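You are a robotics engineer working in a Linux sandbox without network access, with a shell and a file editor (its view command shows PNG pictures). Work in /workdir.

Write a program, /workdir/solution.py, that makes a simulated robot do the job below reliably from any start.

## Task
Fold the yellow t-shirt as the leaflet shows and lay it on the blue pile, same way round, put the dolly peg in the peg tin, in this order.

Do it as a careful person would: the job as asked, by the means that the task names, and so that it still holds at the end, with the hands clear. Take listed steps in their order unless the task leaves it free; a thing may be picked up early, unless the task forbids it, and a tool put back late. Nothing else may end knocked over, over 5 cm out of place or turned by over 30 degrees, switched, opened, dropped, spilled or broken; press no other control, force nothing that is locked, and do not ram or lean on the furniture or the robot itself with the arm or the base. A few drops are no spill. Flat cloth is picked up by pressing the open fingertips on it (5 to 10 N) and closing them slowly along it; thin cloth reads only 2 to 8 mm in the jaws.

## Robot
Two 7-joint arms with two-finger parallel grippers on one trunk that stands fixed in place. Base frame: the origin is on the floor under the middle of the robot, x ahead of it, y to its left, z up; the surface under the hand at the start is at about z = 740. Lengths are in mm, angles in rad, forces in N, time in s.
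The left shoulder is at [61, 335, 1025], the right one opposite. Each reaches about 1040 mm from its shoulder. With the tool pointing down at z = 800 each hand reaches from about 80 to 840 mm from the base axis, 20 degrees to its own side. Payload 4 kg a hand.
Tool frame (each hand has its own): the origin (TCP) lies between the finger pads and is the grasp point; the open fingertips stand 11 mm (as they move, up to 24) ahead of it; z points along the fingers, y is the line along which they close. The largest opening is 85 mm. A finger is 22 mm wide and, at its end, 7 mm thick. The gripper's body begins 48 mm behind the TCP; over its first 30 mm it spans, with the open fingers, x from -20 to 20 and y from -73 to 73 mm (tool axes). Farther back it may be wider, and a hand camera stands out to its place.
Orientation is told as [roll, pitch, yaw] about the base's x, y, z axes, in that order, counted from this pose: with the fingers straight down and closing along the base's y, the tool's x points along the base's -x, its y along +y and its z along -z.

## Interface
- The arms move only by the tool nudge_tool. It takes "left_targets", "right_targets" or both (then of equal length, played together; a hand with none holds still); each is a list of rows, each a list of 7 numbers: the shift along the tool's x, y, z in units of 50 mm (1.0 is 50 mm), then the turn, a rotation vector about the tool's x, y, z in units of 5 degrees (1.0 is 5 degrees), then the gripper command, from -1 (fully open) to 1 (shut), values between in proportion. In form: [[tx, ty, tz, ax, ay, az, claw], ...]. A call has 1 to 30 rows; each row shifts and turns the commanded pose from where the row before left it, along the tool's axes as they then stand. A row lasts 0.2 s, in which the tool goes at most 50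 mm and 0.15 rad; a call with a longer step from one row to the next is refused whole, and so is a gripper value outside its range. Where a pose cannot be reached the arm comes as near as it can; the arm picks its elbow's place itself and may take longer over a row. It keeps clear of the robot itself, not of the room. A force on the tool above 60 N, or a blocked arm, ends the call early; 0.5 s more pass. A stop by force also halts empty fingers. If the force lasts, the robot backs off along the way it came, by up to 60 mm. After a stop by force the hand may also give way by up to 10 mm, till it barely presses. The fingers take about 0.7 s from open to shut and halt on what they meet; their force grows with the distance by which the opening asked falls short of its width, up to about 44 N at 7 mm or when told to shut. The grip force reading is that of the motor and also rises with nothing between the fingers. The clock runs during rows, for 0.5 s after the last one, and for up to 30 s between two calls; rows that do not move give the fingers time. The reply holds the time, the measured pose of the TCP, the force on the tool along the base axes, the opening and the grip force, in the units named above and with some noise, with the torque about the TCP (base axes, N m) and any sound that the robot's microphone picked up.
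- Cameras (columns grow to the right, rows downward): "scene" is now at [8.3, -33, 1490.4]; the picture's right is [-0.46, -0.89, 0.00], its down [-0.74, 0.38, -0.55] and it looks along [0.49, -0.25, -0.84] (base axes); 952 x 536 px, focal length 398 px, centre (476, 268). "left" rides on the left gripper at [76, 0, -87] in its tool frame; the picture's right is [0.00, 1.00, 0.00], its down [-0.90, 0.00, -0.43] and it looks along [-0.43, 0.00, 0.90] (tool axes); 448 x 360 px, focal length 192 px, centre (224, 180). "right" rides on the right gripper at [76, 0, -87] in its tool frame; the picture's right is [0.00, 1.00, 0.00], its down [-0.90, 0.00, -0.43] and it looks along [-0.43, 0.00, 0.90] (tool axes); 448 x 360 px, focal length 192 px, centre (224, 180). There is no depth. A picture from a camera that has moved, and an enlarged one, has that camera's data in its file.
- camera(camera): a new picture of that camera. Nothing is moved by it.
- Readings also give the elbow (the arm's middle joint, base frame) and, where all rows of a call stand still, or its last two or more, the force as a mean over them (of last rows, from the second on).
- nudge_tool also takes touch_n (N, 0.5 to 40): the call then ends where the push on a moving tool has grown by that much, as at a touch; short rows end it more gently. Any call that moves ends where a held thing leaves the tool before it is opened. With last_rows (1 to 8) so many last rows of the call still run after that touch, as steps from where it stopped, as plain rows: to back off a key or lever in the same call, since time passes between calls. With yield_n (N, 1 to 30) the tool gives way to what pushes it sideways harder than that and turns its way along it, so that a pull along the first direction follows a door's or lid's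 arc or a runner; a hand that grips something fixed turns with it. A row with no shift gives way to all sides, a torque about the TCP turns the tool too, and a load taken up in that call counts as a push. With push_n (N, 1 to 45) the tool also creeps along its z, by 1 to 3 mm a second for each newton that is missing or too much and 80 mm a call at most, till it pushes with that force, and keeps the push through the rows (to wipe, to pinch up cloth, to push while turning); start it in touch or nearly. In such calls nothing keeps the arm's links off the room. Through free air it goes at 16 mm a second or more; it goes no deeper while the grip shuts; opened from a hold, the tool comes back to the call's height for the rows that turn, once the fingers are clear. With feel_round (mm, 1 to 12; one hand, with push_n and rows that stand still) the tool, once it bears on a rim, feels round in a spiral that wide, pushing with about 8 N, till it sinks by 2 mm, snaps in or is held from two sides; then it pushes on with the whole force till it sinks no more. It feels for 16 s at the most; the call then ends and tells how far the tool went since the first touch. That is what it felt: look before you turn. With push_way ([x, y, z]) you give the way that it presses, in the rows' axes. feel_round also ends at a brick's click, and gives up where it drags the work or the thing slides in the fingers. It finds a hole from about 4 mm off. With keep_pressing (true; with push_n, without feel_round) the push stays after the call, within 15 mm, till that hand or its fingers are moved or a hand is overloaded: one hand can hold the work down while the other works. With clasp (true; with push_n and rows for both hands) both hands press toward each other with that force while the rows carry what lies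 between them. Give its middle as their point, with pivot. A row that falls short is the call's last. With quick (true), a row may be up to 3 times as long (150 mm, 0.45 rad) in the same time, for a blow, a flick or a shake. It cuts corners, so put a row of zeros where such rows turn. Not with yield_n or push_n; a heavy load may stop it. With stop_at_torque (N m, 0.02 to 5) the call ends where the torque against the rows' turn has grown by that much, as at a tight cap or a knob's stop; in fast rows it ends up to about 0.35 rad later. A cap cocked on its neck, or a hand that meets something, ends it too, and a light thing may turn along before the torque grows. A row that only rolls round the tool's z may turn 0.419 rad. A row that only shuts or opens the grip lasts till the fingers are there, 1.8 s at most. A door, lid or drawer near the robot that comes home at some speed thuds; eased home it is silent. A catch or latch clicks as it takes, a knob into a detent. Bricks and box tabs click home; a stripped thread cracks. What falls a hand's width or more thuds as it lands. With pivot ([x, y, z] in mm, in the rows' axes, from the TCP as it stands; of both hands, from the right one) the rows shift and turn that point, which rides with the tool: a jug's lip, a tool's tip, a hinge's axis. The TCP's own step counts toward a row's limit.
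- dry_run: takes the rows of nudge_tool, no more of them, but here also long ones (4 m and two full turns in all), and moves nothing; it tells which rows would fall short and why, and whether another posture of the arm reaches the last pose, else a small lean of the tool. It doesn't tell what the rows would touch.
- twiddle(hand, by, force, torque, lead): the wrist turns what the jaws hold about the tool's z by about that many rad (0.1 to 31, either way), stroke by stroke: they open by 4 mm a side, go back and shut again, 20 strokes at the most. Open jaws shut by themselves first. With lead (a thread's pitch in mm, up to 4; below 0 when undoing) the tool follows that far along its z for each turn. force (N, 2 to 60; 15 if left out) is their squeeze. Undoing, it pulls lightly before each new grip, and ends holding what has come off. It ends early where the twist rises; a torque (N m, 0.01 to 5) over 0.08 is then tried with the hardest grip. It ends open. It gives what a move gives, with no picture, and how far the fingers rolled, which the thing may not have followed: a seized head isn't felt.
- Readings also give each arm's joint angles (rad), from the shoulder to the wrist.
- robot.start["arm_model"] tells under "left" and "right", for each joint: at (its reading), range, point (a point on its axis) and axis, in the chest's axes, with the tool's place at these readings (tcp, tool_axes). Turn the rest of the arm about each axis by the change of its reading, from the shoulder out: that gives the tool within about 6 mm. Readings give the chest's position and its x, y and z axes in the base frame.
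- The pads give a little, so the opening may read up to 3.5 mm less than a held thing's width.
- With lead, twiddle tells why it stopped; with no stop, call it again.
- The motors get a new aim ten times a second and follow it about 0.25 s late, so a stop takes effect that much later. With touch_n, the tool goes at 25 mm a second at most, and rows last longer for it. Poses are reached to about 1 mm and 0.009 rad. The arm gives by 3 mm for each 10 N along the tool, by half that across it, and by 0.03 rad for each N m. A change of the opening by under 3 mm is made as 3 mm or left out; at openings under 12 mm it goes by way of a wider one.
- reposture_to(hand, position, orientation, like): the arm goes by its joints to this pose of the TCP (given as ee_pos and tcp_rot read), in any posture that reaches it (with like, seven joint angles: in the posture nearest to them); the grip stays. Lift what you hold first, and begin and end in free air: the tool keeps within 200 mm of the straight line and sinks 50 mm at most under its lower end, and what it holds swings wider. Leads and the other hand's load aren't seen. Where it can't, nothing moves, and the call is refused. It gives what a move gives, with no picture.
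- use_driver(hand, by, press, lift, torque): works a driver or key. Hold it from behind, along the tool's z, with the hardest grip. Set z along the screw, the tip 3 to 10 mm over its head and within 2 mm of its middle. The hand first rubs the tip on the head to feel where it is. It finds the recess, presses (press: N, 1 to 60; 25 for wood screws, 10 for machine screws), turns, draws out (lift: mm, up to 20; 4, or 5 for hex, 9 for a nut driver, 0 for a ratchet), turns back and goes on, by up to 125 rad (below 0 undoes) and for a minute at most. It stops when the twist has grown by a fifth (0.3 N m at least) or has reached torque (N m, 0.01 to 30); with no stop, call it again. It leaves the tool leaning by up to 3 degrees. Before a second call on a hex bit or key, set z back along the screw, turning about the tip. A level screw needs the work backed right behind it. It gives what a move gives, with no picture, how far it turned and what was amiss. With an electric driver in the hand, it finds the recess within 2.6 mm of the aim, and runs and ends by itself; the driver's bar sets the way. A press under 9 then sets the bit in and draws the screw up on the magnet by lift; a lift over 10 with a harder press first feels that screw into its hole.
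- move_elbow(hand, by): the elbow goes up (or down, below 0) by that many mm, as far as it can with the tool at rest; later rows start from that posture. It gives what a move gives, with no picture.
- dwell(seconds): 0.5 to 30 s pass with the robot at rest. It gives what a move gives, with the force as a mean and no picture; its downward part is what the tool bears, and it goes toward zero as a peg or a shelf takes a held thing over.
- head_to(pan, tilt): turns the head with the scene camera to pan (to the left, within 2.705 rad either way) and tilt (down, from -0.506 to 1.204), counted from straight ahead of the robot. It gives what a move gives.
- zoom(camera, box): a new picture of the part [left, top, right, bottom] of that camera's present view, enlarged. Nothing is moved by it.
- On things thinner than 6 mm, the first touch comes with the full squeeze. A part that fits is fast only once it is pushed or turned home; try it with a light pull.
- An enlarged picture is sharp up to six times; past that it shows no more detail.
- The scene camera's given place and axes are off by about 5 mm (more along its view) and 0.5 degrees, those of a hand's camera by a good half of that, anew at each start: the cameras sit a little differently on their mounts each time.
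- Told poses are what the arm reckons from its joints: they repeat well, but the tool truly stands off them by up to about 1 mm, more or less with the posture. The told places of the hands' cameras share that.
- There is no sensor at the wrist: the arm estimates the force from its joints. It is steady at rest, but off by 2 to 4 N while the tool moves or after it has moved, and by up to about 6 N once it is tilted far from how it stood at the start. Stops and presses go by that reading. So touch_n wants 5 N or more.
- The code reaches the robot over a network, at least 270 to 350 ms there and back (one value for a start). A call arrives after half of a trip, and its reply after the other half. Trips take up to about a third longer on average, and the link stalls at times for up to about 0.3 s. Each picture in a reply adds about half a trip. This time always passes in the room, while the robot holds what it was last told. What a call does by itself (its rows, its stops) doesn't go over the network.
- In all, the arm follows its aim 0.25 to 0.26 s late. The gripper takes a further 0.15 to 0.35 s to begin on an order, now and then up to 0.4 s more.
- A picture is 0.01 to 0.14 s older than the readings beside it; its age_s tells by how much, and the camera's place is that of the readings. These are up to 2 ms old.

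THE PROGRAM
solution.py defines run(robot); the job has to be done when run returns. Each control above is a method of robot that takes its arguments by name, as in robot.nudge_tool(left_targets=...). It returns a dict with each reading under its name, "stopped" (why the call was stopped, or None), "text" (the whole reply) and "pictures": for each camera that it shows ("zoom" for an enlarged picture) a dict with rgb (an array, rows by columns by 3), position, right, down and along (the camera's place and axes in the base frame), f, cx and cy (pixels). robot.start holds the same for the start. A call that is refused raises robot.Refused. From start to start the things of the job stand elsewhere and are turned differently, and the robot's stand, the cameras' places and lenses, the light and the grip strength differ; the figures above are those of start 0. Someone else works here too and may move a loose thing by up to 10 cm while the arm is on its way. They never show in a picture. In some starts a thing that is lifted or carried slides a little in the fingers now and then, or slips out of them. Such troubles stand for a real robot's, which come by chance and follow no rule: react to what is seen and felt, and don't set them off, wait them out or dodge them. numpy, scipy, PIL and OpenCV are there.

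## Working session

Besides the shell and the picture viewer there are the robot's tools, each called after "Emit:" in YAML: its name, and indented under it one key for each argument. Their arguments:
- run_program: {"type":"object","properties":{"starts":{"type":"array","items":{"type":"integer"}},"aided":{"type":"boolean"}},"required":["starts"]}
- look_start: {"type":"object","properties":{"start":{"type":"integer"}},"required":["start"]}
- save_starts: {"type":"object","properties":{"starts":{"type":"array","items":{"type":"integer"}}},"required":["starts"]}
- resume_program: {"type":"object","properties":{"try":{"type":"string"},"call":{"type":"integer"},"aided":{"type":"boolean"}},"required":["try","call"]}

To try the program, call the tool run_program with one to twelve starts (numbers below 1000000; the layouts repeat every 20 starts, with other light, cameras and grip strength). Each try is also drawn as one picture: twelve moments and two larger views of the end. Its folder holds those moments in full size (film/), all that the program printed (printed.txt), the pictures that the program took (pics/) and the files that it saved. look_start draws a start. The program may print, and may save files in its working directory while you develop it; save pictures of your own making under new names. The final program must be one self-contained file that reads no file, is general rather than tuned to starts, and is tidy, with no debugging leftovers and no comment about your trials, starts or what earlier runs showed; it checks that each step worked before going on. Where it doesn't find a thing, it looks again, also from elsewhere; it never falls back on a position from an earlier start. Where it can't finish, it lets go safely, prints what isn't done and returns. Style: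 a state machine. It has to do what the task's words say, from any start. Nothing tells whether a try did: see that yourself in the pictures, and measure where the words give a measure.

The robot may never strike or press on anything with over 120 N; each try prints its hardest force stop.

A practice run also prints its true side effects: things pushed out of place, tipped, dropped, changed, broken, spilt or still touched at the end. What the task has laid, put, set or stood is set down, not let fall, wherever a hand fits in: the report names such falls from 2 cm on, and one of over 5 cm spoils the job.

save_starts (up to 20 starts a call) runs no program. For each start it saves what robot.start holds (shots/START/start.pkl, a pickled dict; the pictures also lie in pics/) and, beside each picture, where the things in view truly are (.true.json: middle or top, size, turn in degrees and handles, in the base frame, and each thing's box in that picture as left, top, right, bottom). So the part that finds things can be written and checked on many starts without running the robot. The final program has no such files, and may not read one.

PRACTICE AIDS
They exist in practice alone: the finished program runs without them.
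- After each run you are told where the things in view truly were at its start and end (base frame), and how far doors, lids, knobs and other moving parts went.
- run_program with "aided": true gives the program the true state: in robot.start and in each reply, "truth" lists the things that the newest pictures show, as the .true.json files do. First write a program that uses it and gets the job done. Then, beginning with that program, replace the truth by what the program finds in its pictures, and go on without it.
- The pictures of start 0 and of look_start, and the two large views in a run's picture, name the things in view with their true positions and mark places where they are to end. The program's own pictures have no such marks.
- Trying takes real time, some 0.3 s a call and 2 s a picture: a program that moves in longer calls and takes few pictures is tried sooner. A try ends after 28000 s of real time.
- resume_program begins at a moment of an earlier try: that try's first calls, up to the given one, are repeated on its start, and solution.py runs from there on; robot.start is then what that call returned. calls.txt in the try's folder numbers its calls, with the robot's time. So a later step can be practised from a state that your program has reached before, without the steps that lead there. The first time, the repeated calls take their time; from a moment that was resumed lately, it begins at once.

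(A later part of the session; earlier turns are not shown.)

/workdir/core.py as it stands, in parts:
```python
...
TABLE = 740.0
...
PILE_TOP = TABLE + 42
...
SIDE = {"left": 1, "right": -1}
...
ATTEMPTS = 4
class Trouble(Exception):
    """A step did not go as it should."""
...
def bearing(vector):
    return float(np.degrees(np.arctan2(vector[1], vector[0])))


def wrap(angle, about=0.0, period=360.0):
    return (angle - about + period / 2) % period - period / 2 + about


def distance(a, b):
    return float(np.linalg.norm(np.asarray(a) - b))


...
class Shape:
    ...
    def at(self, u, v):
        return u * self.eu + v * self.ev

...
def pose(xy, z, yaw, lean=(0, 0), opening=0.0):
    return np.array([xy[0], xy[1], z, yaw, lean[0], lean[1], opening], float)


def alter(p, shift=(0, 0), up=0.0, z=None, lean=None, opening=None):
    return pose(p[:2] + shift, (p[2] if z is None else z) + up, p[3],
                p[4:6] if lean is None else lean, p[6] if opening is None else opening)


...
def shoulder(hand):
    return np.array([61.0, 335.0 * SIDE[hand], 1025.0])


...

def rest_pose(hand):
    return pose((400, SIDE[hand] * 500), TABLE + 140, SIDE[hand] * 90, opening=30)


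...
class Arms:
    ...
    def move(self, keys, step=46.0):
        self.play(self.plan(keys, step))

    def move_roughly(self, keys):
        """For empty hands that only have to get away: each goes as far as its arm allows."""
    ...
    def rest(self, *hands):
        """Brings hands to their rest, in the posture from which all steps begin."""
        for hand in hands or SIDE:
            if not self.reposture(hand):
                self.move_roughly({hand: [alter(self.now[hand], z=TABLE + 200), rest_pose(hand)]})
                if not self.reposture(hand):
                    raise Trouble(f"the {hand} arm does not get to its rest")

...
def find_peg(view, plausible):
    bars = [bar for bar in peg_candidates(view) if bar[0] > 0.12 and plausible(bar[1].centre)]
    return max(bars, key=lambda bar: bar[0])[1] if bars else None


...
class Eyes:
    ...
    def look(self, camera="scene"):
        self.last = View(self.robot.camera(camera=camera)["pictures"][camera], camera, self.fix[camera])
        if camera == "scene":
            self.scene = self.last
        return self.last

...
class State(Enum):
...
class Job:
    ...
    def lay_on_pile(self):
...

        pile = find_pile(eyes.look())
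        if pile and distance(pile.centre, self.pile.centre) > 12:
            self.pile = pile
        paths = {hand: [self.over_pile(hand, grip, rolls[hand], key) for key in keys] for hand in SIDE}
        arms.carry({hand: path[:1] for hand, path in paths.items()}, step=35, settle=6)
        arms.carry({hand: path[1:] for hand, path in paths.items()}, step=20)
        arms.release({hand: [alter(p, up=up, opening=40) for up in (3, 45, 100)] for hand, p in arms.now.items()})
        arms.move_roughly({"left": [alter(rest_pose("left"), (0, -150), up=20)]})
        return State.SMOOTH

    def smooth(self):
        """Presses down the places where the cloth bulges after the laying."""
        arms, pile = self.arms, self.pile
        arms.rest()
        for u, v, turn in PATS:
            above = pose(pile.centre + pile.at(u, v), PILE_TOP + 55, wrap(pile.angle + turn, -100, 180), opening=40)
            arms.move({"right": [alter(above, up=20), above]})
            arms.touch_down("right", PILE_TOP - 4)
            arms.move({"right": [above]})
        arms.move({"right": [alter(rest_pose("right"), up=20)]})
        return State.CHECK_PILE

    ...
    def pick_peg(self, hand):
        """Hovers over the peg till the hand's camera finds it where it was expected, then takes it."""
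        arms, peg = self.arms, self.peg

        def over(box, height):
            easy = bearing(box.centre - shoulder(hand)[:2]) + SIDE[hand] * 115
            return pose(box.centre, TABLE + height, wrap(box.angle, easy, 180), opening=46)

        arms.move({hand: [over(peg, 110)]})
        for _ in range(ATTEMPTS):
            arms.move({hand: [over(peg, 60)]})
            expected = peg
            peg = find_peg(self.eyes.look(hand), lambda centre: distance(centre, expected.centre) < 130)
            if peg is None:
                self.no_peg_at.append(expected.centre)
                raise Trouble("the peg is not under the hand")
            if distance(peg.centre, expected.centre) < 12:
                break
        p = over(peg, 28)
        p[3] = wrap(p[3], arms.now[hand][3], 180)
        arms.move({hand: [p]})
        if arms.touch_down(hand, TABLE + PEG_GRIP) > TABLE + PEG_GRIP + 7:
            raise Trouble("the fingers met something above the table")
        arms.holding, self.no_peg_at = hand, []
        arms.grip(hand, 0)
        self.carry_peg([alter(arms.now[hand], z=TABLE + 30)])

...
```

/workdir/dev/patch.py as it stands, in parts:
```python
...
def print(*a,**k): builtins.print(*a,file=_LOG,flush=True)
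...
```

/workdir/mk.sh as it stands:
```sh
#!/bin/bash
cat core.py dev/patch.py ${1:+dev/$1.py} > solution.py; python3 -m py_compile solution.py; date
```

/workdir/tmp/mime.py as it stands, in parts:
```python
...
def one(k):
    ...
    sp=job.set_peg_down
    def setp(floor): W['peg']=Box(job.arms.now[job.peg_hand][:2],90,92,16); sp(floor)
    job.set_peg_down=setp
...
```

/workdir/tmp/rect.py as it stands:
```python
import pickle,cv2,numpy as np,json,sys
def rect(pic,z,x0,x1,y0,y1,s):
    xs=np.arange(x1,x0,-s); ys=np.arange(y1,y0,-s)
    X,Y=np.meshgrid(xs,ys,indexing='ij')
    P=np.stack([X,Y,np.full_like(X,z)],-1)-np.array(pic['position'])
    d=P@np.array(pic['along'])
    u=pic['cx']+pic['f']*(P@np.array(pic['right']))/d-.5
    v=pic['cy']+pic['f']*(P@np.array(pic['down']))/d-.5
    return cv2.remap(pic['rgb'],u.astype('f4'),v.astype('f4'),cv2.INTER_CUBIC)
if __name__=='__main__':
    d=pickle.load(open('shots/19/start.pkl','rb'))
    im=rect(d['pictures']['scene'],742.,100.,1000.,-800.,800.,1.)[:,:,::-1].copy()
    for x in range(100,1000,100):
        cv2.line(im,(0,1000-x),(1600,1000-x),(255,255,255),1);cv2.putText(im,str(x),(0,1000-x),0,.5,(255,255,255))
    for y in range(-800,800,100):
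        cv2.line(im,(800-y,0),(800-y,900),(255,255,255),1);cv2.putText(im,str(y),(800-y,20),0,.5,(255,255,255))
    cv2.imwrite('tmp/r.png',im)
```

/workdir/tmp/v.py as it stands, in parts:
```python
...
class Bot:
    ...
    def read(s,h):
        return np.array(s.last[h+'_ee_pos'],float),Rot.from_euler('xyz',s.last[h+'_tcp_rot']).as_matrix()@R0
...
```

```bash
cd /workdir && python3 - <<'E'
s=open('core.py').read()
def rep(a,b):
    global s
    assert s.count(a)==1,(s.count(a),a)
    s=s.replace(a,b)
rep('''        arms.move_roughly({"left": [alter(rest_pose("left"), (0, -150), up=20)]})
        return State.SMOOTH''','''        return State.SMOOTH''')
rep('''        arms, pile = self.arms, self.pile
        arms.rest()
''','''        arms, pile = self.arms, self.pile
        arms.move({"left": [alter(rest_pose("left"), (0, -150), up=20)]})
        arms.rest()
''')
open('core.py','w').write(s)
E
sed -i 's/job.peg_hand/job.arms.holding/' tmp/mime.py; ./mk.sh; time python3 tmp/mime.py
```

```text
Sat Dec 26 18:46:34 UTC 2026
 0 t286 CgLgLgLgPgPn [(93, carry<lay_on_pile), (93, lay_on_pile)] j6 -0.9/-0.9 jmax 2.87 [pitch 20,10 roll 40/15]
 1 t255 LgLgLgPgPn [(71, carry<fold_hem), (71, fold_hem)] j6 -0.8/-0.8 jmax 2.83 [pitch 15,10 roll 35/15]
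 2 t286 CgLgLgLgPgPn [(71, carry<fold_hem), (71, fold_hem)] j6 -0.6/-0.7 jmax 2.75 [pitch 15,0 roll 30/20]
 3 t258 LgLgLgPgPn [(84, carry<fold_side<fold_left), (85, carry<fold_side<fold_right)] j6 -1.0/-1.0 jmax 2.74 [pitch 40,10 roll 45/15]
 4 t285 CgLgLgLgPgPn [(71, carry<fold_hem), (71, fold_hem)] j6 -0.7/-0.7 jmax 3.05 [pitch 20,10 roll 40/25]
 5 t285 CgLgLgLgPgPn [(92, carry<lay_on_pile), (93, lay_on_pile)] j6 -0.9/-0.9 jmax 3.05 [pitch 40,10 roll 35/15]
 6 t285 CgLgLgLgPgPn [(67, carry<fold_side<fold_left), (71, carry<fold_hem)] j6 -0.6/-0.5 jmax 2.74 [pitch 15,-10 roll 20/25]
 7 t256 LgLgLgPgPn [(93, carry<fold_hem), (93, carry<lay_on_pile)] j6 -0.8/-0.8 jmax 2.70 [pitch 15,10 roll 25/30]
 8 t255 LgLgLgPgPn [(71, carry<fold_hem), (71, fold_hem)] j6 -0.7/-0.7 jmax 2.65 [pitch 15,10 roll 25/25]
 9 t285 CgLgLgLgPgPn [(71, carry<fold_hem), (71, fold_hem)] j6 -0.8/-0.8 jmax 2.61 [pitch 30,10 roll 30/15]
10 t255 LgLgLgPgPn [(91, carry<fold_side<fold_left), (93, carry<lay_on_pile)] j6 -0.9/-0.9 jmax 2.77 [pitch 15,10 roll 30/15]
11 t284 CgLgLgLgPgPn [(92, carry<lay_on_pile), (93, carry<fold_side<fold_left)] j6 -1.0/-0.9 jmax 2.71 [pitch 15,10 roll 35/15]
12 t255 LgLgLgPgPn [(63, carry<lay_on_pile), (63, move_roughly<release<_rel)] j6 -0.6/-0.7 jmax 2.73 [pitch 15,10 roll 20/30]
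13 t284 CgLgLgLgPgPn [(71, carry<fold_hem), (71, fold_hem)] j6 -0.5/-0.5 jmax 2.67 [pitch 15,10 roll 20/20]
14 t288 CgLgLgLgPgPn [(94, carry<lay_on_pile), (94, lay_on_pile)] j6 -0.9/-0.9 jmax 2.71 [pitch 50,10 roll 50/15]
15 t256 LgLgLgPgPn [(39, move_roughly<release<_rel), (45, carry<lay_on_pile)] j6 -0.6/-0.7 jmax 2.77 [pitch 15,10 roll 20/15]
16 t252 LgLgLgPgPn [(71, carry<fold_hem), (71, fold_hem)] j6 -0.7/-0.7 jmax 3.05 [pitch 30,10 roll 40/15, "   TEXT smooth a hand fell short [right short 13 row 10 q [-0.9  0.2 -0.5  2.3  0.2  0.7  3.1]]", Could not pat it flat: a hand fell short]
17 t254 LgLgLgPgPn [(71, carry<fold_hem), (71, fold_hem)] j6 -0.6/-0.6 jmax 2.70 [pitch 15,10 roll 30/25]
18 t255 LgLgLgPgPn [(70, move_roughly<release<_rel), (71, carry<fold_hem)] j6 -0.8/-0.8 jmax 2.63 [pitch 15,10 roll 25/20]
19 t256 LgLgLgPgPn [(71, carry<fold_hem), (71, fold_hem)] j6 -0.8/-0.8 jmax 2.62 [pitch 15,10 roll 35/15]
real	0m21.266s
user	0m41.423s
sys	0m0.344s
```

```bash
cd /workdir && python3 - <<'E'
s=open('core.py').read()
def rep(a,b):
    global s
    assert s.count(a)==1,(s.count(a),a)
    s=s.replace(a,b)
rep('''def rest_pose(hand):''','''def upright_pose(hand, xy, z, angle, opening):
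    """Fingers down and closing across `angle`, whichever way round is easier for the wrist."""
    easy = bearing(xy - shoulder(hand)[:2]) + SIDE[hand] * 115
    return pose(xy, z, wrap(angle, easy, 180), opening=opening)


def rest_pose(hand):''')
rep('''pose(pile.centre + pile.at(u, v), PILE_TOP + 55, wrap(pile.angle + turn, -100, 180), opening=40)''',
    '''upright_pose("right", pile.centre + pile.at(u, v), PILE_TOP + 55, pile.angle + turn, 40)''')
rep('''            easy = bearing(box.centre - shoulder(hand)[:2]) + SIDE[hand] * 115
            return pose(box.centre, TABLE + height, wrap(box.angle, easy, 180), opening=46)
''','''            return upright_pose(hand, box.centre, TABLE + height, box.angle, 46)
''')
rep('''        arms.move({hand: [over(peg, 110)]})
        for _ in range(ATTEMPTS):
            arms.move({hand: [over(peg, 60)]})
            expected = peg
            peg = find_peg(self.eyes.look(hand), lambda centre: distance(centre, expected.centre) < 130)
            if peg is None:
                self.no_peg_at.append(expected.centre)
                raise Trouble("the peg is not under the hand")
            if distance(peg.centre, expected.centre) < 12:
                break
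''','''        def seen_near(box):
            for height in (60, 130):
                arms.move({hand: [over(box, height)]})
                seen = find_peg(self.eyes.look(hand), lambda centre: distance(centre, box.centre) < 130)
                if seen:
                    return seen
            self.no_peg_at.append(box.centre)
            raise Trouble("the peg is not under the hand")

        arms.move({hand: [over(peg, 110)]})
        for _ in range(ATTEMPTS):
            expected, peg = peg, seen_near(peg)
            if distance(peg.centre, expected.centre) < 12:
                break
''')
open('core.py','w').write(s)
E
./mk.sh; time python3 tmp/mime.py | grep -v "\]$" ; python3 tmp/mime.py | cut -c1-200 | grep -c Could
```

```text
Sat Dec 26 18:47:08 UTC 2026
0
real	0m21.053s
user	0m41.091s
sys	0m0.335s
```

Emit:
run_program:
  starts: [180,182,183,185,187,189,192,194,195,196,198,199]
  aided: true

```text
start 180: the program ran to its end; ended at 371 s after 156 calls; force stops 0; side effects: none; picture: runs/026_start180/film.png
truly, at the start (base frame, mm): yellow t-shirt middle [542.0, -52.0, 742.0], its own corners (two of the hem, then the upper outer ends) [[306.0, 108.0, 742.0], [315.0, -225.0, 742.0], [664.0, -301.0, 743.0], [650.0, 203.0, 743.0]], the middle of its top edge [745.0, -46.0, 742.0], 100% lying open; dolly peg middle [459.0, 180.0, 748.0], turned -19.0 degrees; peg tin top [665.0, -450.0, 744.0], turned -90.0 degrees; folded blue t-shirt middle [457.0, -426.0, 771.0], turned -83.0 degrees; folded blue t-shirt middle [457.0, -419.0, 750.0], turned -86.0 degrees; peg tin middle [665.0, -450.0, 757.0], turned -90.0 degrees
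truly, at the end (base frame, mm): yellow t-shirt middle [441.0, -426.0, 794.0], its own corners (two of the hem, then the upper outer ends) [[518.0, -363.0, 792.0], [523.0, -472.0, 789.0], [483.0, -371.0, 798.0], [469.0, -471.0, 794.0]], the middle of its top edge [560.0, -417.0, 783.0], 28% lying open; dolly peg middle [664.0, -449.0, 752.0], turned -90.0 degrees; peg tin top [665.0, -450.0, 744.0], turned -90.0 degrees; folded blue t-shirt middle [457.0, -426.0, 771.0], turned -83.0 degrees; folded blue t-shirt middle [457.0, -419.0, 750.0], turned -86.0 degrees; peg tin middle [665.0, -450.0, 757.0], turned -90.0 degrees

start 182: the program ran to its end; ended at 370 s after 155 calls; force stops 0; side effects: none; picture: runs/026_start182/film.png
truly, at the start (base frame, mm): yellow t-shirt middle [435.0, 1.0, 742.0], its own corners (two of the hem, then the upper outer ends) [[199.0, 161.0, 742.0], [209.0, -172.0, 742.0], [557.0, -248.0, 743.0], [542.0, 257.0, 743.0]], the middle of its top edge [638.0, 7.0, 742.0], 100% lying open; dolly peg middle [455.0, 287.0, 748.0], turned -177.0 degrees; peg tin top [565.0, -400.0, 744.0], turned -90.0 degrees; folded blue t-shirt middle [368.0, -362.0, 771.0], turned -99.0 degrees; folded blue t-shirt middle [366.0, -363.0, 750.0], turned -102.0 degrees; peg tin middle [565.0, -400.0, 757.0], turned -90.0 degrees; leaflet middle [810.0, -109.0, 873.0], turned -86.0 degrees
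truly, at the end (base frame, mm): yellow t-shirt middle [347.0, -359.0, 794.0], its own corners (two of the hem, then the upper outer ends) [[431.0, -347.0, 787.0], [424.0, -405.0, 786.0], [405.0, -315.0, 798.0], [377.0, -407.0, 792.0]], the middle of its top edge [459.0, -388.0, 783.0], 27% lying open; dolly peg middle [565.0, -401.0, 752.0], turned 90.0 degrees; peg tin top [565.0, -400.0, 744.0], turned -90.0 degrees; folded blue t-shirt middle [368.0, -361.0, 771.0], turned -99.0 degrees; folded blue t-shirt middle [366.0, -363.0, 750.0], turned -102.0 degrees; peg tin middle [565.0, -400.0, 757.0], turned -90.0 degrees

start 183: the program ran to its end; ended at 347 s after 136 calls; force stops 0; side effects: none; picture: runs/026_start183/film.png
truly, at the start (base frame, mm): yellow t-shirt middle [578.0, -29.0, 742.0], its own corners (two of the hem, then the upper outer ends) [[349.0, 140.0, 742.0], [345.0, -193.0, 742.0], [690.0, -283.0, 743.0], [696.0, 222.0, 743.0]], the middle of its top edge [781.0, -32.0, 742.0], 100% lying open; dolly peg middle [383.0, 363.0, 748.0], turned -163.0 degrees; peg tin top [665.0, -500.0, 744.0], turned -90.0 degrees; folded blue t-shirt middle [459.0, -515.0, 771.0], turned -86.0 degrees; peg tin middle [665.0, -500.0, 757.0], turned -90.0 degrees; folded blue t-shirt middle [460.0, -509.0, 750.0], turned -88.0 degrees; leaflet middle [918.0, -258.0, 873.0], turned -88.0 degrees
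truly, at the end (base frame, mm): yellow t-shirt middle [448.0, -510.0, 793.0], its own corners (two of the hem, then the upper outer ends) [[540.0, -441.0, 786.0], [544.0, -544.0, 787.0], [485.0, -459.0, 795.0], [495.0, -547.0, 793.0]], the middle of its top edge [561.0, -497.0, 783.0], 28% lying open; dolly peg middle [665.0, -498.0, 752.0], turned 90.0 degrees; peg tin top [665.0, -500.0, 744.0], turned -90.0 degrees; folded blue t-shirt middle [459.0, -515.0, 771.0], turned -86.0 degrees; folded blue t-shirt middle [460.0, -509.0, 750.0], turned -88.0 degrees; peg tin middle [665.0, -500.0, 757.0], turned -90.0 degrees

start 185: the program ran to its end; ended at 366 s after 154 calls; force stops 0; side effects: none; picture: runs/026_start185/film.png
truly, at the start (base frame, mm): yellow t-shirt middle [533.0, -109.0, 742.0], its own corners (two of the hem, then the upper outer ends) [[300.0, 55.0, 742.0], [303.0, -278.0, 742.0], [650.0, -360.0, 743.0], [645.0, 144.0, 743.0]], the middle of its top edge [736.0, -107.0, 742.0], 100% lying open; dolly peg middle [392.0, 236.0, 748.0], turned -58.0 degrees; peg tin top [615.0, -500.0, 744.0], turned -90.0 degrees; folded blue t-shirt middle [406.0, -457.0, 771.0], turned -104.0 degrees; folded blue t-shirt middle [404.0, -455.0, 750.0], turned -107.0 degrees; peg tin middle [615.0, -500.0, 757.0], turned -90.0 degrees; leaflet middle [849.0, -172.0, 873.0], turned -94.0 degrees
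truly, at the end (base frame, mm): yellow t-shirt middle [390.0, -453.0, 793.0], its own corners (two of the hem, then the upper outer ends) [[492.0, -421.0, 786.0], [471.0, -504.0, 786.0], [444.0, -431.0, 795.0], [413.0, -495.0, 796.0]], the middle of its top edge [497.0, -489.0, 783.0], 29% lying open; dolly peg middle [615.0, -501.0, 752.0], turned -90.0 degrees; peg tin top [615.0, -500.0, 744.0], turned -90.0 degrees; folded blue t-shirt middle [406.0, -457.0, 771.0], turned -104.0 degrees; folded blue t-shirt middle [404.0, -455.0, 750.0], turned -107.0 degrees; peg tin middle [615.0, -500.0, 757.0], turned -90.0 degrees

start 187: the program ran to its end; ended at 331 s after 135 calls; force stops 0; side effects: none; picture: runs/026_start187/film.png
truly, at the start (base frame, mm): yellow t-shirt middle [530.0, 24.0, 742.0], its own corners (two of the hem, then the upper outer ends) [[307.0, 202.0, 742.0], [291.0, -131.0, 742.0], [633.0, -233.0, 743.0], [657.0, 271.0, 743.0]], the middle of its top edge [733.0, 15.0, 742.0], 100% lying open; dolly peg middle [452.0, 417.0, 748.0], turned 168.0 degrees; peg tin top [615.0, -400.0, 744.0], turned -90.0 degrees; folded blue t-shirt middle [388.0, -339.0, 771.0], turned -93.0 degrees; folded blue t-shirt middle [386.0, -339.0, 750.0], turned -96.0 degrees; peg tin middle [615.0, -400.0, 757.0], turned -90.0 degrees; leaflet middle [861.0, -151.0, 873.0], turned -86.0 degrees
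truly, at the end (base frame, mm): yellow t-shirt middle [373.0, -339.0, 794.0], its own corners (two of the hem, then the upper outer ends) [[448.0, -316.0, 789.0], [437.0, -372.0, 795.0], [413.0, -293.0, 795.0], [394.0, -391.0, 790.0]], the middle of its top edge [494.0, -360.0, 783.0], 27% lying open; dolly peg middle [614.0, -400.0, 752.0], turned 90.0 degrees; peg tin top [615.0, -400.0, 744.0], turned -90.0 degrees; folded blue t-shirt middle [388.0, -339.0, 771.0], turned -93.0 degrees; folded blue t-shirt middle [386.0, -339.0, 750.0], turned -96.0 degrees; peg tin middle [615.0, -400.0, 757.0], turned -90.0 degrees

start 189: the program ran to its end; ended at 378 s after 154 calls; force stops 0; side effects: none; picture: runs/026_start189/film.png
truly, at the start (base frame, mm): yellow t-shirt middle [483.0, 53.0, 742.0], its own corners (two of the hem, then the upper outer ends) [[255.0, 224.0, 742.0], [248.0, -109.0, 742.0], [593.0, -202.0, 743.0], [603.0, 303.0, 743.0]], the middle of its top edge [686.0, 49.0, 742.0], 100% lying open; dolly peg middle [285.0, 287.0, 748.0], turned -123.0 degrees; peg tin top [615.0, -400.0, 744.0], turned -90.0 degrees; folded blue t-shirt middle [403.0, -415.0, 771.0], turned -100.0 degrees; folded blue t-shirt middle [401.0, -416.0, 750.0], turned -102.0 degrees; peg tin middle [615.0, -400.0, 757.0], turned -90.0 degrees; leaflet middle [869.0, -146.0, 873.0], turned -86.0 degrees
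truly, at the end (base frame, mm): yellow t-shirt middle [383.0, -410.0, 794.0], its own corners (two of the hem, then the upper outer ends) [[483.0, -395.0, 787.0], [450.0, -463.0, 789.0], [415.0, -376.0, 794.0], [412.0, -463.0, 793.0]], the middle of its top edge [494.0, -432.0, 783.0], 27% lying open; dolly peg middle [613.0, -397.0, 752.0], turned -90.0 degrees; peg tin top [615.0, -400.0, 744.0], turned -90.0 degrees; folded blue t-shirt middle [402.0, -415.0, 771.0], turned -100.0 degrees; folded blue t-shirt middle [401.0, -416.0, 750.0], turned -102.0 degrees; peg tin middle [615.0, -400.0, 757.0], turned -90.0 degrees

start 192: the program ran to its end; ended at 339 s after 135 calls; force stops 0; side effects: none; picture: runs/026_start192/film.png
truly, at the start (base frame, mm): yellow t-shirt middle [436.0, -6.0, 742.0], its own corners (two of the hem, then the upper outer ends) [[206.0, 163.0, 742.0], [203.0, -170.0, 742.0], [548.0, -260.0, 743.0], [554.0, 245.0, 743.0]], the middle of its top edge [639.0, -8.0, 742.0], 100% lying open; dolly peg middle [317.0, 403.0, 748.0], turned 119.0 degrees; peg tin top [565.0, -400.0, 744.0], turned -90.0 degrees; folded blue t-shirt middle [334.0, -346.0, 771.0], turned -88.0 degrees; peg tin middle [565.0, -400.0, 757.0], turned -90.0 degrees; folded blue t-shirt middle [333.0, -342.0, 750.0], turned -90.0 degrees; leaflet middle [808.0, -13.0, 873.0], turned -89.0 degrees
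truly, at the end (base frame, mm): yellow t-shirt middle [313.0, -344.0, 793.0], its own corners (two of the hem, then the upper outer ends) [[396.0, -303.0, 787.0], [377.0, -375.0, 793.0], [343.0, -288.0, 795.0], [356.0, -395.0, 792.0]], the middle of its top edge [431.0, -342.0, 783.0], 28% lying open; dolly peg middle [565.0, -399.0, 752.0], turned 90.0 degrees; peg tin top [565.0, -400.0, 744.0], turned -90.0 degrees; folded blue t-shirt middle [334.0, -346.0, 771.0], turned -88.0 degrees; folded blue t-shirt middle [333.0, -342.0, 750.0], turned -90.0 degrees; peg tin middle [565.0, -400.0, 757.0], turned -90.0 degrees

start 194: the program ran to its end; ended at 386 s after 160 calls; force stops 0; side effects: none; picture: runs/026_start194/film.png
truly, at the start (base frame, mm): yellow t-shirt middle [549.0, -119.0, 742.0], its own corners (two of the hem, then the upper outer ends) [[338.0, 73.0, 742.0], [300.0, -258.0, 742.0], [634.0, -383.0, 743.0], [692.0, 118.0, 743.0]], the middle of its top edge [751.0, -142.0, 742.0], 100% lying open; dolly peg middle [383.0, 164.0, 748.0], turned 134.0 degrees; peg tin top [665.0, -550.0, 744.0], turned -90.0 degrees; folded blue t-shirt middle [438.0, -575.0, 771.0], turned -88.0 degrees; folded blue t-shirt middle [437.0, -571.0, 750.0], turned -91.0 degrees; peg tin middle [665.0, -550.0, 757.0], turned -90.0 degrees
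truly, at the end (base frame, mm): yellow t-shirt middle [420.0, -577.0, 793.0], its own corners (two of the hem, then the upper outer ends) [[507.0, -524.0, 784.0], [509.0, -611.0, 786.0], [462.0, -525.0, 798.0], [451.0, -620.0, 792.0]], the middle of its top edge [533.0, -576.0, 783.0], 27% lying open; dolly peg middle [663.0, -548.0, 752.0], turned 90.0 degrees; peg tin top [665.0, -550.0, 744.0], turned -90.0 degrees; folded blue t-shirt middle [438.0, -575.0, 771.0], turned -88.0 degrees; folded blue t-shirt middle [437.0, -571.0, 750.0], turned -91.0 degrees; peg tin middle [665.0, -550.0, 757.0], turned -90.0 degrees

start 195: the program ran to its end; ended at 339 s after 135 calls; force stops 0; side effects: none; picture: runs/026_start195/film.png
truly, at the start (base frame, mm): yellow t-shirt middle [466.0, 60.0, 742.0], its own corners (two of the hem, then the upper outer ends) [[235.0, 226.0, 742.0], [235.0, -107.0, 742.0], [581.0, -193.0, 743.0], [581.0, 312.0, 743.0]], the middle of its top edge [669.0, 60.0, 742.0], 100% lying open; dolly peg middle [367.0, 401.0, 748.0], turned -172.0 degrees; peg tin top [565.0, -350.0, 744.0], turned -90.0 degrees; peg tin middle [565.0, -350.0, 757.0], turned -90.0 degrees; folded blue t-shirt middle [367.0, -334.0, 771.0], turned -69.0 degrees; folded blue t-shirt middle [365.0, -330.0, 750.0], turned -72.0 degrees; leaflet middle [816.0, -55.0, 873.0], turned -91.0 degrees
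truly, at the end (base frame, mm): yellow t-shirt middle [350.0, -342.0, 793.0], its own corners (two of the hem, then the upper outer ends) [[424.0, -269.0, 789.0], [448.0, -348.0, 785.0], [357.0, -286.0, 794.0], [404.0, -382.0, 792.0]], the middle of its top edge [459.0, -304.0, 783.0], 27% lying open; dolly peg middle [564.0, -347.0, 752.0], turned 90.0 degrees; peg tin top [565.0, -350.0, 744.0], turned -90.0 degrees; folded blue t-shirt middle [367.0, -334.0, 771.0], turned -69.0 degrees; folded blue t-shirt middle [365.0, -330.0, 750.0], turned -72.0 degrees; peg tin middle [565.0, -350.0, 757.0], turned -90.0 degrees

start 196: the program ran to its end; ended at 373 s after 155 calls; force stops 0; side effects: none; picture: runs/026_start196/film.png
truly, at the start (base frame, mm): yellow t-shirt middle [458.0, -29.0, 742.0], its own corners (two of the hem, then the upper outer ends) [[220.0, 128.0, 742.0], [234.0, -205.0, 742.0], [583.0, -276.0, 743.0], [562.0, 228.0, 743.0]], the middle of its top edge [661.0, -20.0, 742.0], 100% lying open; dolly peg middle [390.0, 320.0, 748.0], turned 38.0 degrees; peg tin top [565.0, -450.0, 744.0], turned -90.0 degrees; peg tin middle [565.0, -450.0, 757.0], turned -90.0 degrees; folded blue t-shirt middle [367.0, -467.0, 771.0], turned -101.0 degrees; folded blue t-shirt middle [365.0, -467.0, 750.0], turned -104.0 degrees; leaflet middle [802.0, -49.0, 873.0], turned -89.0 degrees
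truly, at the end (base frame, mm): yellow t-shirt middle [352.0, -464.0, 794.0], its own corners (two of the hem, then the upper outer ends) [[445.0, -455.0, 787.0], [428.0, -517.0, 791.0], [389.0, -426.0, 795.0], [376.0, -510.0, 790.0]], the middle of its top edge [461.0, -500.0, 783.0], 27% lying open; dolly peg middle [564.0, -450.0, 752.0], turned 90.0 degrees; peg tin top [565.0, -450.0, 744.0], turned -90.0 degrees; folded blue t-shirt middle [366.0, -467.0, 771.0], turned -101.0 degrees; folded blue t-shirt middle [365.0, -467.0, 750.0], turned -104.0 degrees; peg tin middle [565.0, -450.0, 757.0], turned -90.0 degrees

start 198: the program ran to its end; ended at 327 s after 135 calls; force stops 0; side effects: none; picture: runs/026_start198/film.png
truly, at the start (base frame, mm): yellow t-shirt middle [497.0, -7.0, 742.0], its own corners (two of the hem, then the upper outer ends) [[266.0, 160.0, 742.0], [266.0, -173.0, 742.0], [612.0, -259.0, 743.0], [612.0, 245.0, 743.0]], the middle of its top edge [700.0, -7.0, 742.0], 100% lying open; dolly peg middle [459.0, 395.0, 748.0], turned -46.0 degrees; peg tin top [615.0, -400.0, 744.0], turned -90.0 degrees; folded blue t-shirt middle [380.0, -356.0, 771.0], turned -90.0 degrees; folded blue t-shirt middle [379.0, -354.0, 750.0], turned -93.0 degrees; peg tin middle [615.0, -400.0, 757.0], turned -90.0 degrees
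truly, at the end (base frame, mm): yellow t-shirt middle [365.0, -354.0, 794.0], its own corners (two of the hem, then the upper outer ends) [[437.0, -305.0, 788.0], [446.0, -390.0, 784.0], [391.0, -307.0, 803.0], [406.0, -401.0, 796.0]], the middle of its top edge [482.0, -357.0, 783.0], 27% lying open; dolly peg middle [615.0, -398.0, 752.0], turned -90.0 degrees; peg tin top [615.0, -400.0, 744.0], turned -90.0 degrees; folded blue t-shirt middle [380.0, -356.0, 771.0], turned -90.0 degrees; folded blue t-shirt middle [379.0, -354.0, 750.0], turned -93.0 degrees; peg tin middle [615.0, -400.0, 757.0], turned -90.0 degrees

start 199: the program ran to its end; ended at 331 s after 135 calls; force stops 0; side effects: none; picture: runs/026_start199/film.png
truly, at the start (base frame, mm): yellow t-shirt middle [483.0, 37.0, 742.0], its own corners (two of the hem, then the upper outer ends) [[252.0, 204.0, 742.0], [252.0, -129.0, 742.0], [598.0, -215.0, 743.0], [598.0, 289.0, 743.0]], the middle of its top edge [686.0, 37.0, 742.0], 100% lying open; dolly peg middle [495.0, 409.0, 748.0], turned 167.0 degrees; peg tin top [615.0, -400.0, 744.0], turned -90.0 degrees; folded blue t-shirt middle [388.0, -406.0, 771.0], turned -88.0 degrees; folded blue t-shirt middle [386.0, -402.0, 750.0], turned -91.0 degrees; peg tin middle [615.0, -400.0, 757.0], turned -90.0 degrees; leaflet middle [862.0, 52.0, 873.0], turned -90.0 degrees
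truly, at the end (base frame, mm): yellow t-shirt middle [365.0, -408.0, 794.0], its own corners (two of the hem, then the upper outer ends) [[440.0, -357.0, 785.0], [433.0, -445.0, 794.0], [387.0, -369.0, 798.0], [404.0, -455.0, 791.0]], the middle of its top edge [475.0, -408.0, 783.0], 27% lying open; dolly peg middle [615.0, -400.0, 752.0], turned 90.0 degrees; peg tin top [615.0, -400.0, 744.0], turned -90.0 degrees; folded blue t-shirt middle [388.0, -406.0, 771.0], turned -88.0 degrees; folded blue t-shirt middle [386.0, -402.0, 750.0], turned -91.0 degrees; peg tin middle [615.0, -400.0, 757.0], turned -90.0 degrees
```

```bash
cd /workdir; python3 tmp/ev.py 026; python3 tmp/top.py 026 1900 1.1 i=-1; cp tmp/a.png tmp/b.png; python3 tmp/hm.py 026
```

```text
180 flat 331,443 strip L84,90 R91,94 bun 176x230 | -109,-78 96,-93 97,82 -112,83 neck 103,-3 top 812
182 flat 328,436 strip L91,84 R80,84 bun 169x230 | -120,-76 92,-89 87,88 -113,80 neck 93,-11 top 815
183 flat 329,441 strip L93,92 R84,92 bun 178x228 | -99,-85 97,-87 88,106 -110,82 neck 103,10 top 817
185 flat 326,431 strip L87,91 R108,92 bun 190x231 | -115,-84 87,-102 86,90 -114,90 neck 96,-9 top 812
187 flat 328,442 strip L86,82 R81,82 bun 167x237 | -115,-67 102,-95 103,72 -108,83 neck 106,-15 top 817
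189 flat 324,433 strip L92,92 R86,92 bun 181x224 | -116,-80 90,-87 82,93 -116,82 neck 92,0 top 815
192 flat 328,426 strip L91,91 R84,91 bun 179x221 | -116,-84 91,-86 93,90 -121,87 neck 97,0 top 811
194 flat 324,434 strip L86,90 R83,90 bun 175x231 | -114,-85 91,-84 85,90 -113,85 neck 93,-4 top 812
       2 x SEARCH with_hands_raised
195 flat 327,436 strip L93,87 R80,86 bun 177x228 | -115,-82 90,-91 91,84 -115,80 neck 96,-4 top 814
196 flat 328,433 strip L101,79 R77,86 bun 172x226 | -114,-74 97,-93 92,86 -112,77 neck 99,-14 top 813
198 flat 328,432 strip L91,81 R85,80 bun 172x230 | -112,-77 98,-89 97,87 -109,83 neck 102,-1 top 815
199 flat 323,433 strip L94,92 R84,92 bun 181x223 | -116,-88 87,-82 83,83 -120,79 neck 86,-5 top 813
026_start180/scan0.pkl pct [ 5. 20. 25. 27. 30. 37.] up 12 q 0.52
026_start182/scan0.pkl pct [ 5. 19. 23. 25. 29. 32.] up 9 q 0.55
026_start183/scan0.pkl pct [ 9. 21. 25. 30. 37. 39.] up 14 q 0.54
026_start185/scan0.pkl pct [ 9. 21. 25. 27. 32. 33.] up 8 q 0.56
026_start187/scan0.pkl pct [ 4. 18. 22. 24. 27. 29.] up 7 q 0.50
026_start189/scan0.pkl pct [ 1. 15. 19. 22. 24. 27.] up 8 q 0.55
026_start192/scan0.pkl pct [ 0. 14. 18. 20. 22. 24.] up 6 q 0.58
026_start194/scan0.pkl pct [ 2. 15. 19. 22. 25. 55.] up 36 q 0.52
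026_start195/scan0.pkl pct [ 8. 22. 24. 27. 30. 37.] up 13 q 0.55
026_start196/scan0.pkl pct [ 1. 14. 17. 20. 23. 52.] up 35 q 0.53
026_start198/scan0.pkl pct [-2. 11. 17. 22. 25. 27.] up 10 q 0.56
026_start199/scan0.pkl pct [ 7. 20. 25. 28. 30. 31.] up 6 q 0.51
```

View /workdir/tmp/b.png

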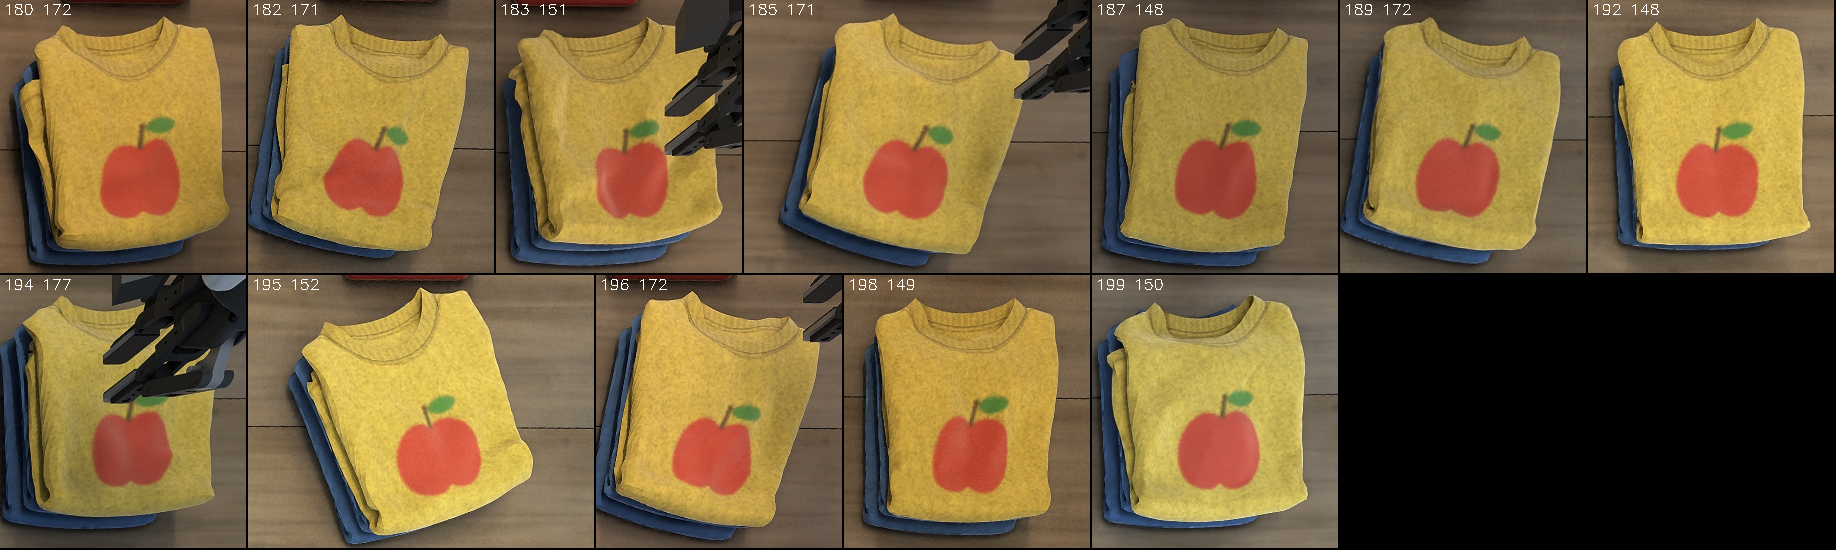

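View /workdir/tmp/a.png

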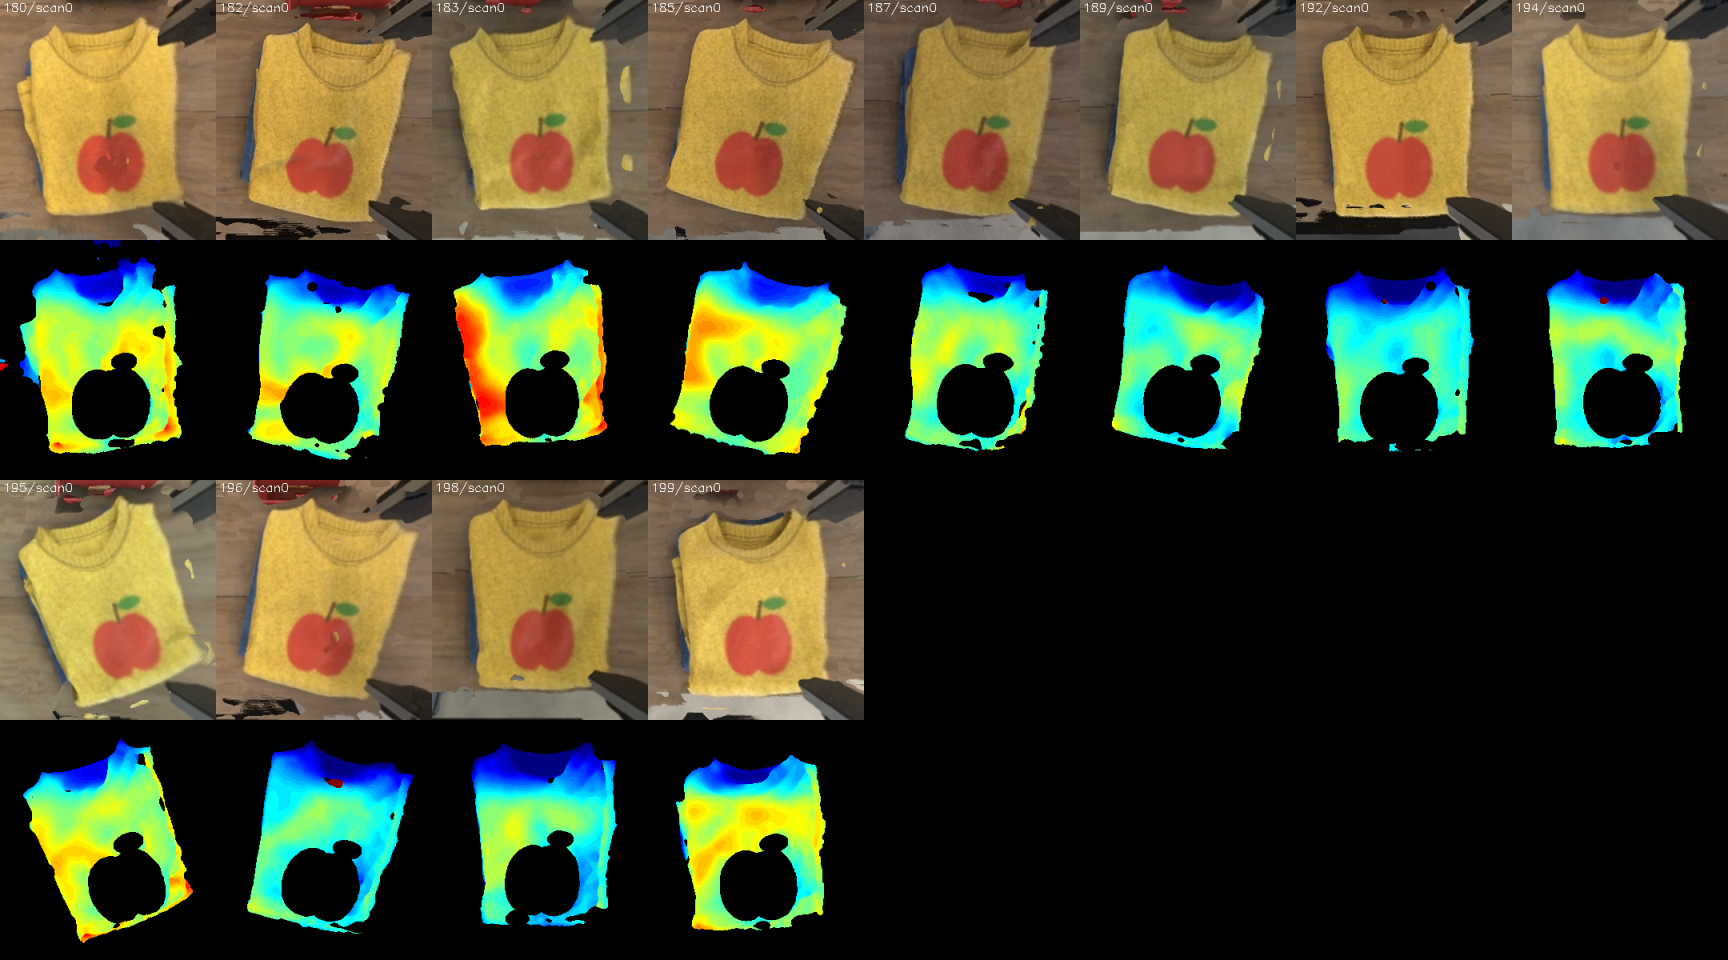

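```bash
cd /workdir && cat > tmp/st.py <<'E'
import sys,glob,re,numpy as np
A=[]
for run in sys.argv[1:]:
  for d in sorted(glob.glob(f'runs/{run}_start*')):
    t=open(d+'/log.txt').read()
    S=np.array(re.findall(r'^SHAPE a (\S+) mid (\S+) w (\S+) len (\S+) area \S+ \| L (\S+) (\S+) R (\S+) (\S+)',t,re.M),float)
    flat=[s for s in S if s[2]>300]; one=[s for s in S if 220<s[2]<290]; st=[s for s in S if s[2]<220 and s[3]>330]; bu=[s for s in S if s[3]<330]
    if not(flat and one and st and bu): continue
    f,o,s,b=flat[-1],one[-1],st[-1],bu[-1]
    W={}
    for nm in('fold_right','fold_left'):
        m=re.findall(r'^pinch<fold_side<%s .*\n    l \[(.*?)\] .* w(\S+) .*\n    r \[(.*?)\] .* w(\S+) '%nm,t,re.M)
        W[nm]=(float(m[-1][1]),float(m[-1][3]),float(m[-1][0 if nm=='fold_left' else 2].split()[0]))
    row=[f[2],f[3],o[6],o[7],s[4]+s[6]-o[6],s[5]+s[7]-o[7],b[2],b[3],*W['fold_right'],*W['fold_left']]; A.append(row)
    print(d[5:].replace('_start',' '),'flat %.0f %.0f  R %.0f %.0f  L %.0f %.0f  bun %.0f %.0f   pinchR sl %.1f hem %.1f x%.0f  pinchL hem %.1f sl %.1f x%.0f'%tuple(row))
A=np.array(A); np.set_printoptions(precision=1,suppress=True,linewidth=160); print(A.mean(0)); print(A.std(0))
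E
python3 tmp/st.py 023 025 026
```

```text
023 104 flat 319 437  R 94 95  L 90 94  bun 187 227   pinchR sl 2.4 hem 2.9 x645  pinchL hem 2.4 sl 2.9 x628
023 111 flat 327 434  R 89 92  L 87 84  bun 176 227   pinchR sl 2.8 hem 3.2 x732  pinchL hem 3.2 sl 2.8 x740
023 112 flat 326 433  R 91 95  L 90 80  bun 179 230   pinchR sl 2.8 hem 2.4 x635  pinchL hem 3.2 sl 2.8 x646
023 113 flat 320 434  R 92 93  L 87 96  bun 186 223   pinchR sl 2.8 hem 3.2 x643  pinchL hem 2.8 sl 2.8 x642
023 116 flat 326 437  R 89 99  L 87 84  bun 180 228   pinchR sl 2.3 hem 2.3 x650  pinchL hem 3.3 sl 2.3 x662
023 119 flat 322 441  R 86 80  L 91 88  bun 177 230   pinchR sl 2.5 hem 2.8 x657  pinchL hem 2.8 sl 2.5 x661
023 121 flat 326 434  R 89 90  L 86 86  bun 176 224   pinchR sl 2.9 hem 2.4 x670  pinchL hem 3.1 sl 2.9 x660
023 123 flat 325 432  R 89 93  L 92 88  bun 181 226   pinchR sl 3.2 hem 4.8 x756  pinchL hem 3.6 sl 3.2 x753
023 125 flat 322 435  R 93 79  L 89 83  bun 174 227   pinchR sl 2.9 hem 2.4 x712  pinchL hem 2.4 sl 2.9 x726
023 128 flat 328 439  R 93 95  L 87 83  bun 179 223   pinchR sl 2.8 hem 2.5 x644  pinchL hem 2.5 sl 2.8 x652
023 129 flat 328 436  R 85 77  L 89 80  bun 170 223   pinchR sl 3.0 hem 3.0 x674  pinchL hem 3.3 sl 3.0 x686
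023 135 flat 324 433  R 99 90  L 88 72  bun 174 222   pinchR sl 2.7 hem 3.1 x656  pinchL hem 3.7 sl 3.1 x667
025 160 flat 327 441  R 90 84  L 89 89  bun 174 231   pinchR sl 2.8 hem 2.5 x722  pinchL hem 3.7 sl 2.8 x728
025 162 flat 329 441  R 90 85  L 83 85  bun 171 229   pinchR sl 2.7 hem 2.4 x624  pinchL hem 2.4 sl 2.7 x634
025 164 flat 326 433  R 90 96  L 91 82  bun 177 223   pinchR sl 2.9 hem 2.4 x643  pinchL hem 3.2 sl 2.9 x641
025 166 flat 327 432  R 94 85  L 87 84  bun 178 230   pinchR sl 2.8 hem 2.4 x668  pinchL hem 3.2 sl 2.8 x667
025 167 flat 321 436  R 90 89  L 93 92  bun 188 229   pinchR sl 2.8 hem 2.8 x714  pinchL hem 4.1 sl 2.8 x721
025 170 flat 327 432  R 96 89  L 87 89  bun 178 229   pinchR sl 2.9 hem 2.9 x732  pinchL hem 2.9 sl 2.9 x724
025 171 flat 329 445  R 78 73  L 88 89  bun 168 231   pinchR sl 2.9 hem 2.5 x724  pinchL hem 2.2 sl 2.9 x733
025 173 flat 329 432  R 81 79  L 89 90  bun 172 226   pinchR sl 2.9 hem 2.9 x626  pinchL hem 3.5 sl 2.9 x625
025 174 flat 330 440  R 83 91  L 88 83  bun 173 230   pinchR sl 2.8 hem 2.4 x721  pinchL hem 2.4 sl 2.8 x728
025 176 flat 327 436  R 90 90  L 85 82  bun 178 229   pinchR sl 2.8 hem 2.4 x643  pinchL hem 3.2 sl 2.8 x657
025 177 flat 329 429  R 89 93  L 83 88  bun 178 227   pinchR sl 2.9 hem 3.2 x629  pinchL hem 2.9 sl 2.6 x627
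025 178 flat 329 439  R 83 87  L 84 85  bun 173 229   pinchR sl 2.8 hem 3.6 x690  pinchL hem 3.6 sl 2.8 x697
026 180 flat 331 443  R 87 96  L 88 88  bun 176 230   pinchR sl 2.8 hem 2.4 x710  pinchL hem 3.5 sl 2.8 x720
026 182 flat 328 436  R 89 89  L 82 79  bun 169 230   pinchR sl 2.9 hem 2.9 x632  pinchL hem 3.2 sl 2.9 x632
026 183 flat 329 441  R 91 94  L 86 90  bun 178 228   pinchR sl 2.8 hem 2.4 x745  pinchL hem 3.6 sl 2.8 x754
026 185 flat 326 431  R 93 95  L 102 88  bun 190 231   pinchR sl 2.8 hem 2.4 x702  pinchL hem 3.2 sl 2.4 x712
026 187 flat 328 441  R 82 76  L 85 88  bun 167 237   pinchR sl 2.7 hem 2.3 x710  pinchL hem 4.8 sl 2.7 x711
026 189 flat 324 433  R 87 93  L 91 91  bun 181 224   pinchR sl 2.7 hem 2.4 x665  pinchL hem 3.5 sl 4.1 x664
026 192 flat 328 426  R 88 94  L 87 88  bun 179 221   pinchR sl 2.8 hem 3.2 x630  pinchL hem 2.4 sl 2.8 x626
026 194 flat 324 434  R 84 89  L 85 91  bun 175 231   pinchR sl 2.7 hem 2.7 x713  pinchL hem 2.7 sl 2.7 x730
026 195 flat 327 436  R 88 84  L 85 89  bun 177 228   pinchR sl 2.9 hem 2.9 x649  pinchL hem 2.5 sl 2.9 x663
026 196 flat 328 433  R 89 77  L 89 88  bun 172 226   pinchR sl 2.5 hem 2.5 x650  pinchL hem 2.8 sl 2.8 x647
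026 198 flat 329 433  R 90 87  L 86 74  bun 172 230   pinchR sl 2.7 hem 2.3 x685  pinchL hem 2.3 sl 2.7 x684
026 199 flat 323 432  R 91 95  L 87 89  bun 181 223   pinchR sl 2.7 hem 2.7 x661  pinchL hem 3.7 sl 2.7 x661
[326.3 435.6  88.9  88.6  87.9  86.1 176.8 227.6   2.8   2.7 676.7   3.1   2.8 680.9]
[ 2.9  4.1  4.2  6.6  3.5  5.   5.3  3.3  0.2  0.5 38.4  0.6  0.3 40.4]
```

```bash
cd /workdir && cat tmp/top.py | head -40; python3 tmp/top.py 026 1900 1.0 i=6
```

```text
# usage: top.py run cols scale starts...   rectified zooms, one row per start
import sys,cv2,numpy as np,json,glob
sys.path.insert(0,'/workdir/tmp')
def load(f):
    p=json.load(open(f[:-4]+'.json')); p['rgb']=cv2.imread(f); return p
from rect import rect
if __name__=='__main__':
    run,cols,s=sys.argv[1],int(sys.argv[2]),float(sys.argv[3]); ims=[]
    sel=None
    args=sys.argv[4:]
    if args and args[0].startswith('i='): sel=[int(x) for x in args[0][2:].split(',')]; args=args[1:]
    ds=[f'runs/{run}_start{k}' for k in args] or sorted(glob.glob(f'runs/{run}_start*'))
    for d in ds:
        fs=sorted(glob.glob(d+'/pics/*zoom.png'))
        if sel: fs=[fs[i] for i in sel if -len(fs)<=i<len(fs)]
        for f in fs:
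            p=load(f); full=rect(p,745.,100.,900.,-800.,500.,4.)
            hsv=cv2.cvtColor(full,cv2.COLOR_BGR2HSV); m=(hsv[...,0]>18)&(hsv[...,0]<35)&(hsv[...,1]>130)&(hsv[...,2]>110)
            m=cv2.morphologyEx(m.astype('u1'),cv2.MORPH_OPEN,np.ones((5,5)))
            i,j=np.nonzero(m)
            if len(i)==0: continue
            cx,cy=900-4*(i.min()+i.max())/2,500-4*(j.min()+j.max())/2
            hw=max(130,(j.max()-j.min())*2+20); hh=250 if i.max()-i.min()>80 else 150
            hw=270 if hw>200 else 190 if hw>135 else 135
            im=rect(p,745.,cx-hh,cx+hh,cy-hw,cy+hw,s)
            cv2.putText(im,d.split('start')[1]+' '+f.split('/')[-1][:3],(3,14),0,.5,(255,255,255),1); ims.append(im)
    rows=[];cur=[]
    for im in ims:
        if sum(x.shape[1] for x in cur)+im.shape[1]>cols: rows.append(cur);cur=[]
        cur.append(im)
    rows.append(cur)
    rows=[np.hstack([np.pad(x,((0,max(y.shape[0] for y in r)-x.shape[0]+2),(0,2),(0,0))) for x in r]) for r in rows]
    W=max(r.shape[1] for r in rows)
    cv2.imwrite('tmp/a.png',np.vstack([np.pad(r,((0,0),(0,W-r.shape[1]),(0,0))) for r in rows]))
```

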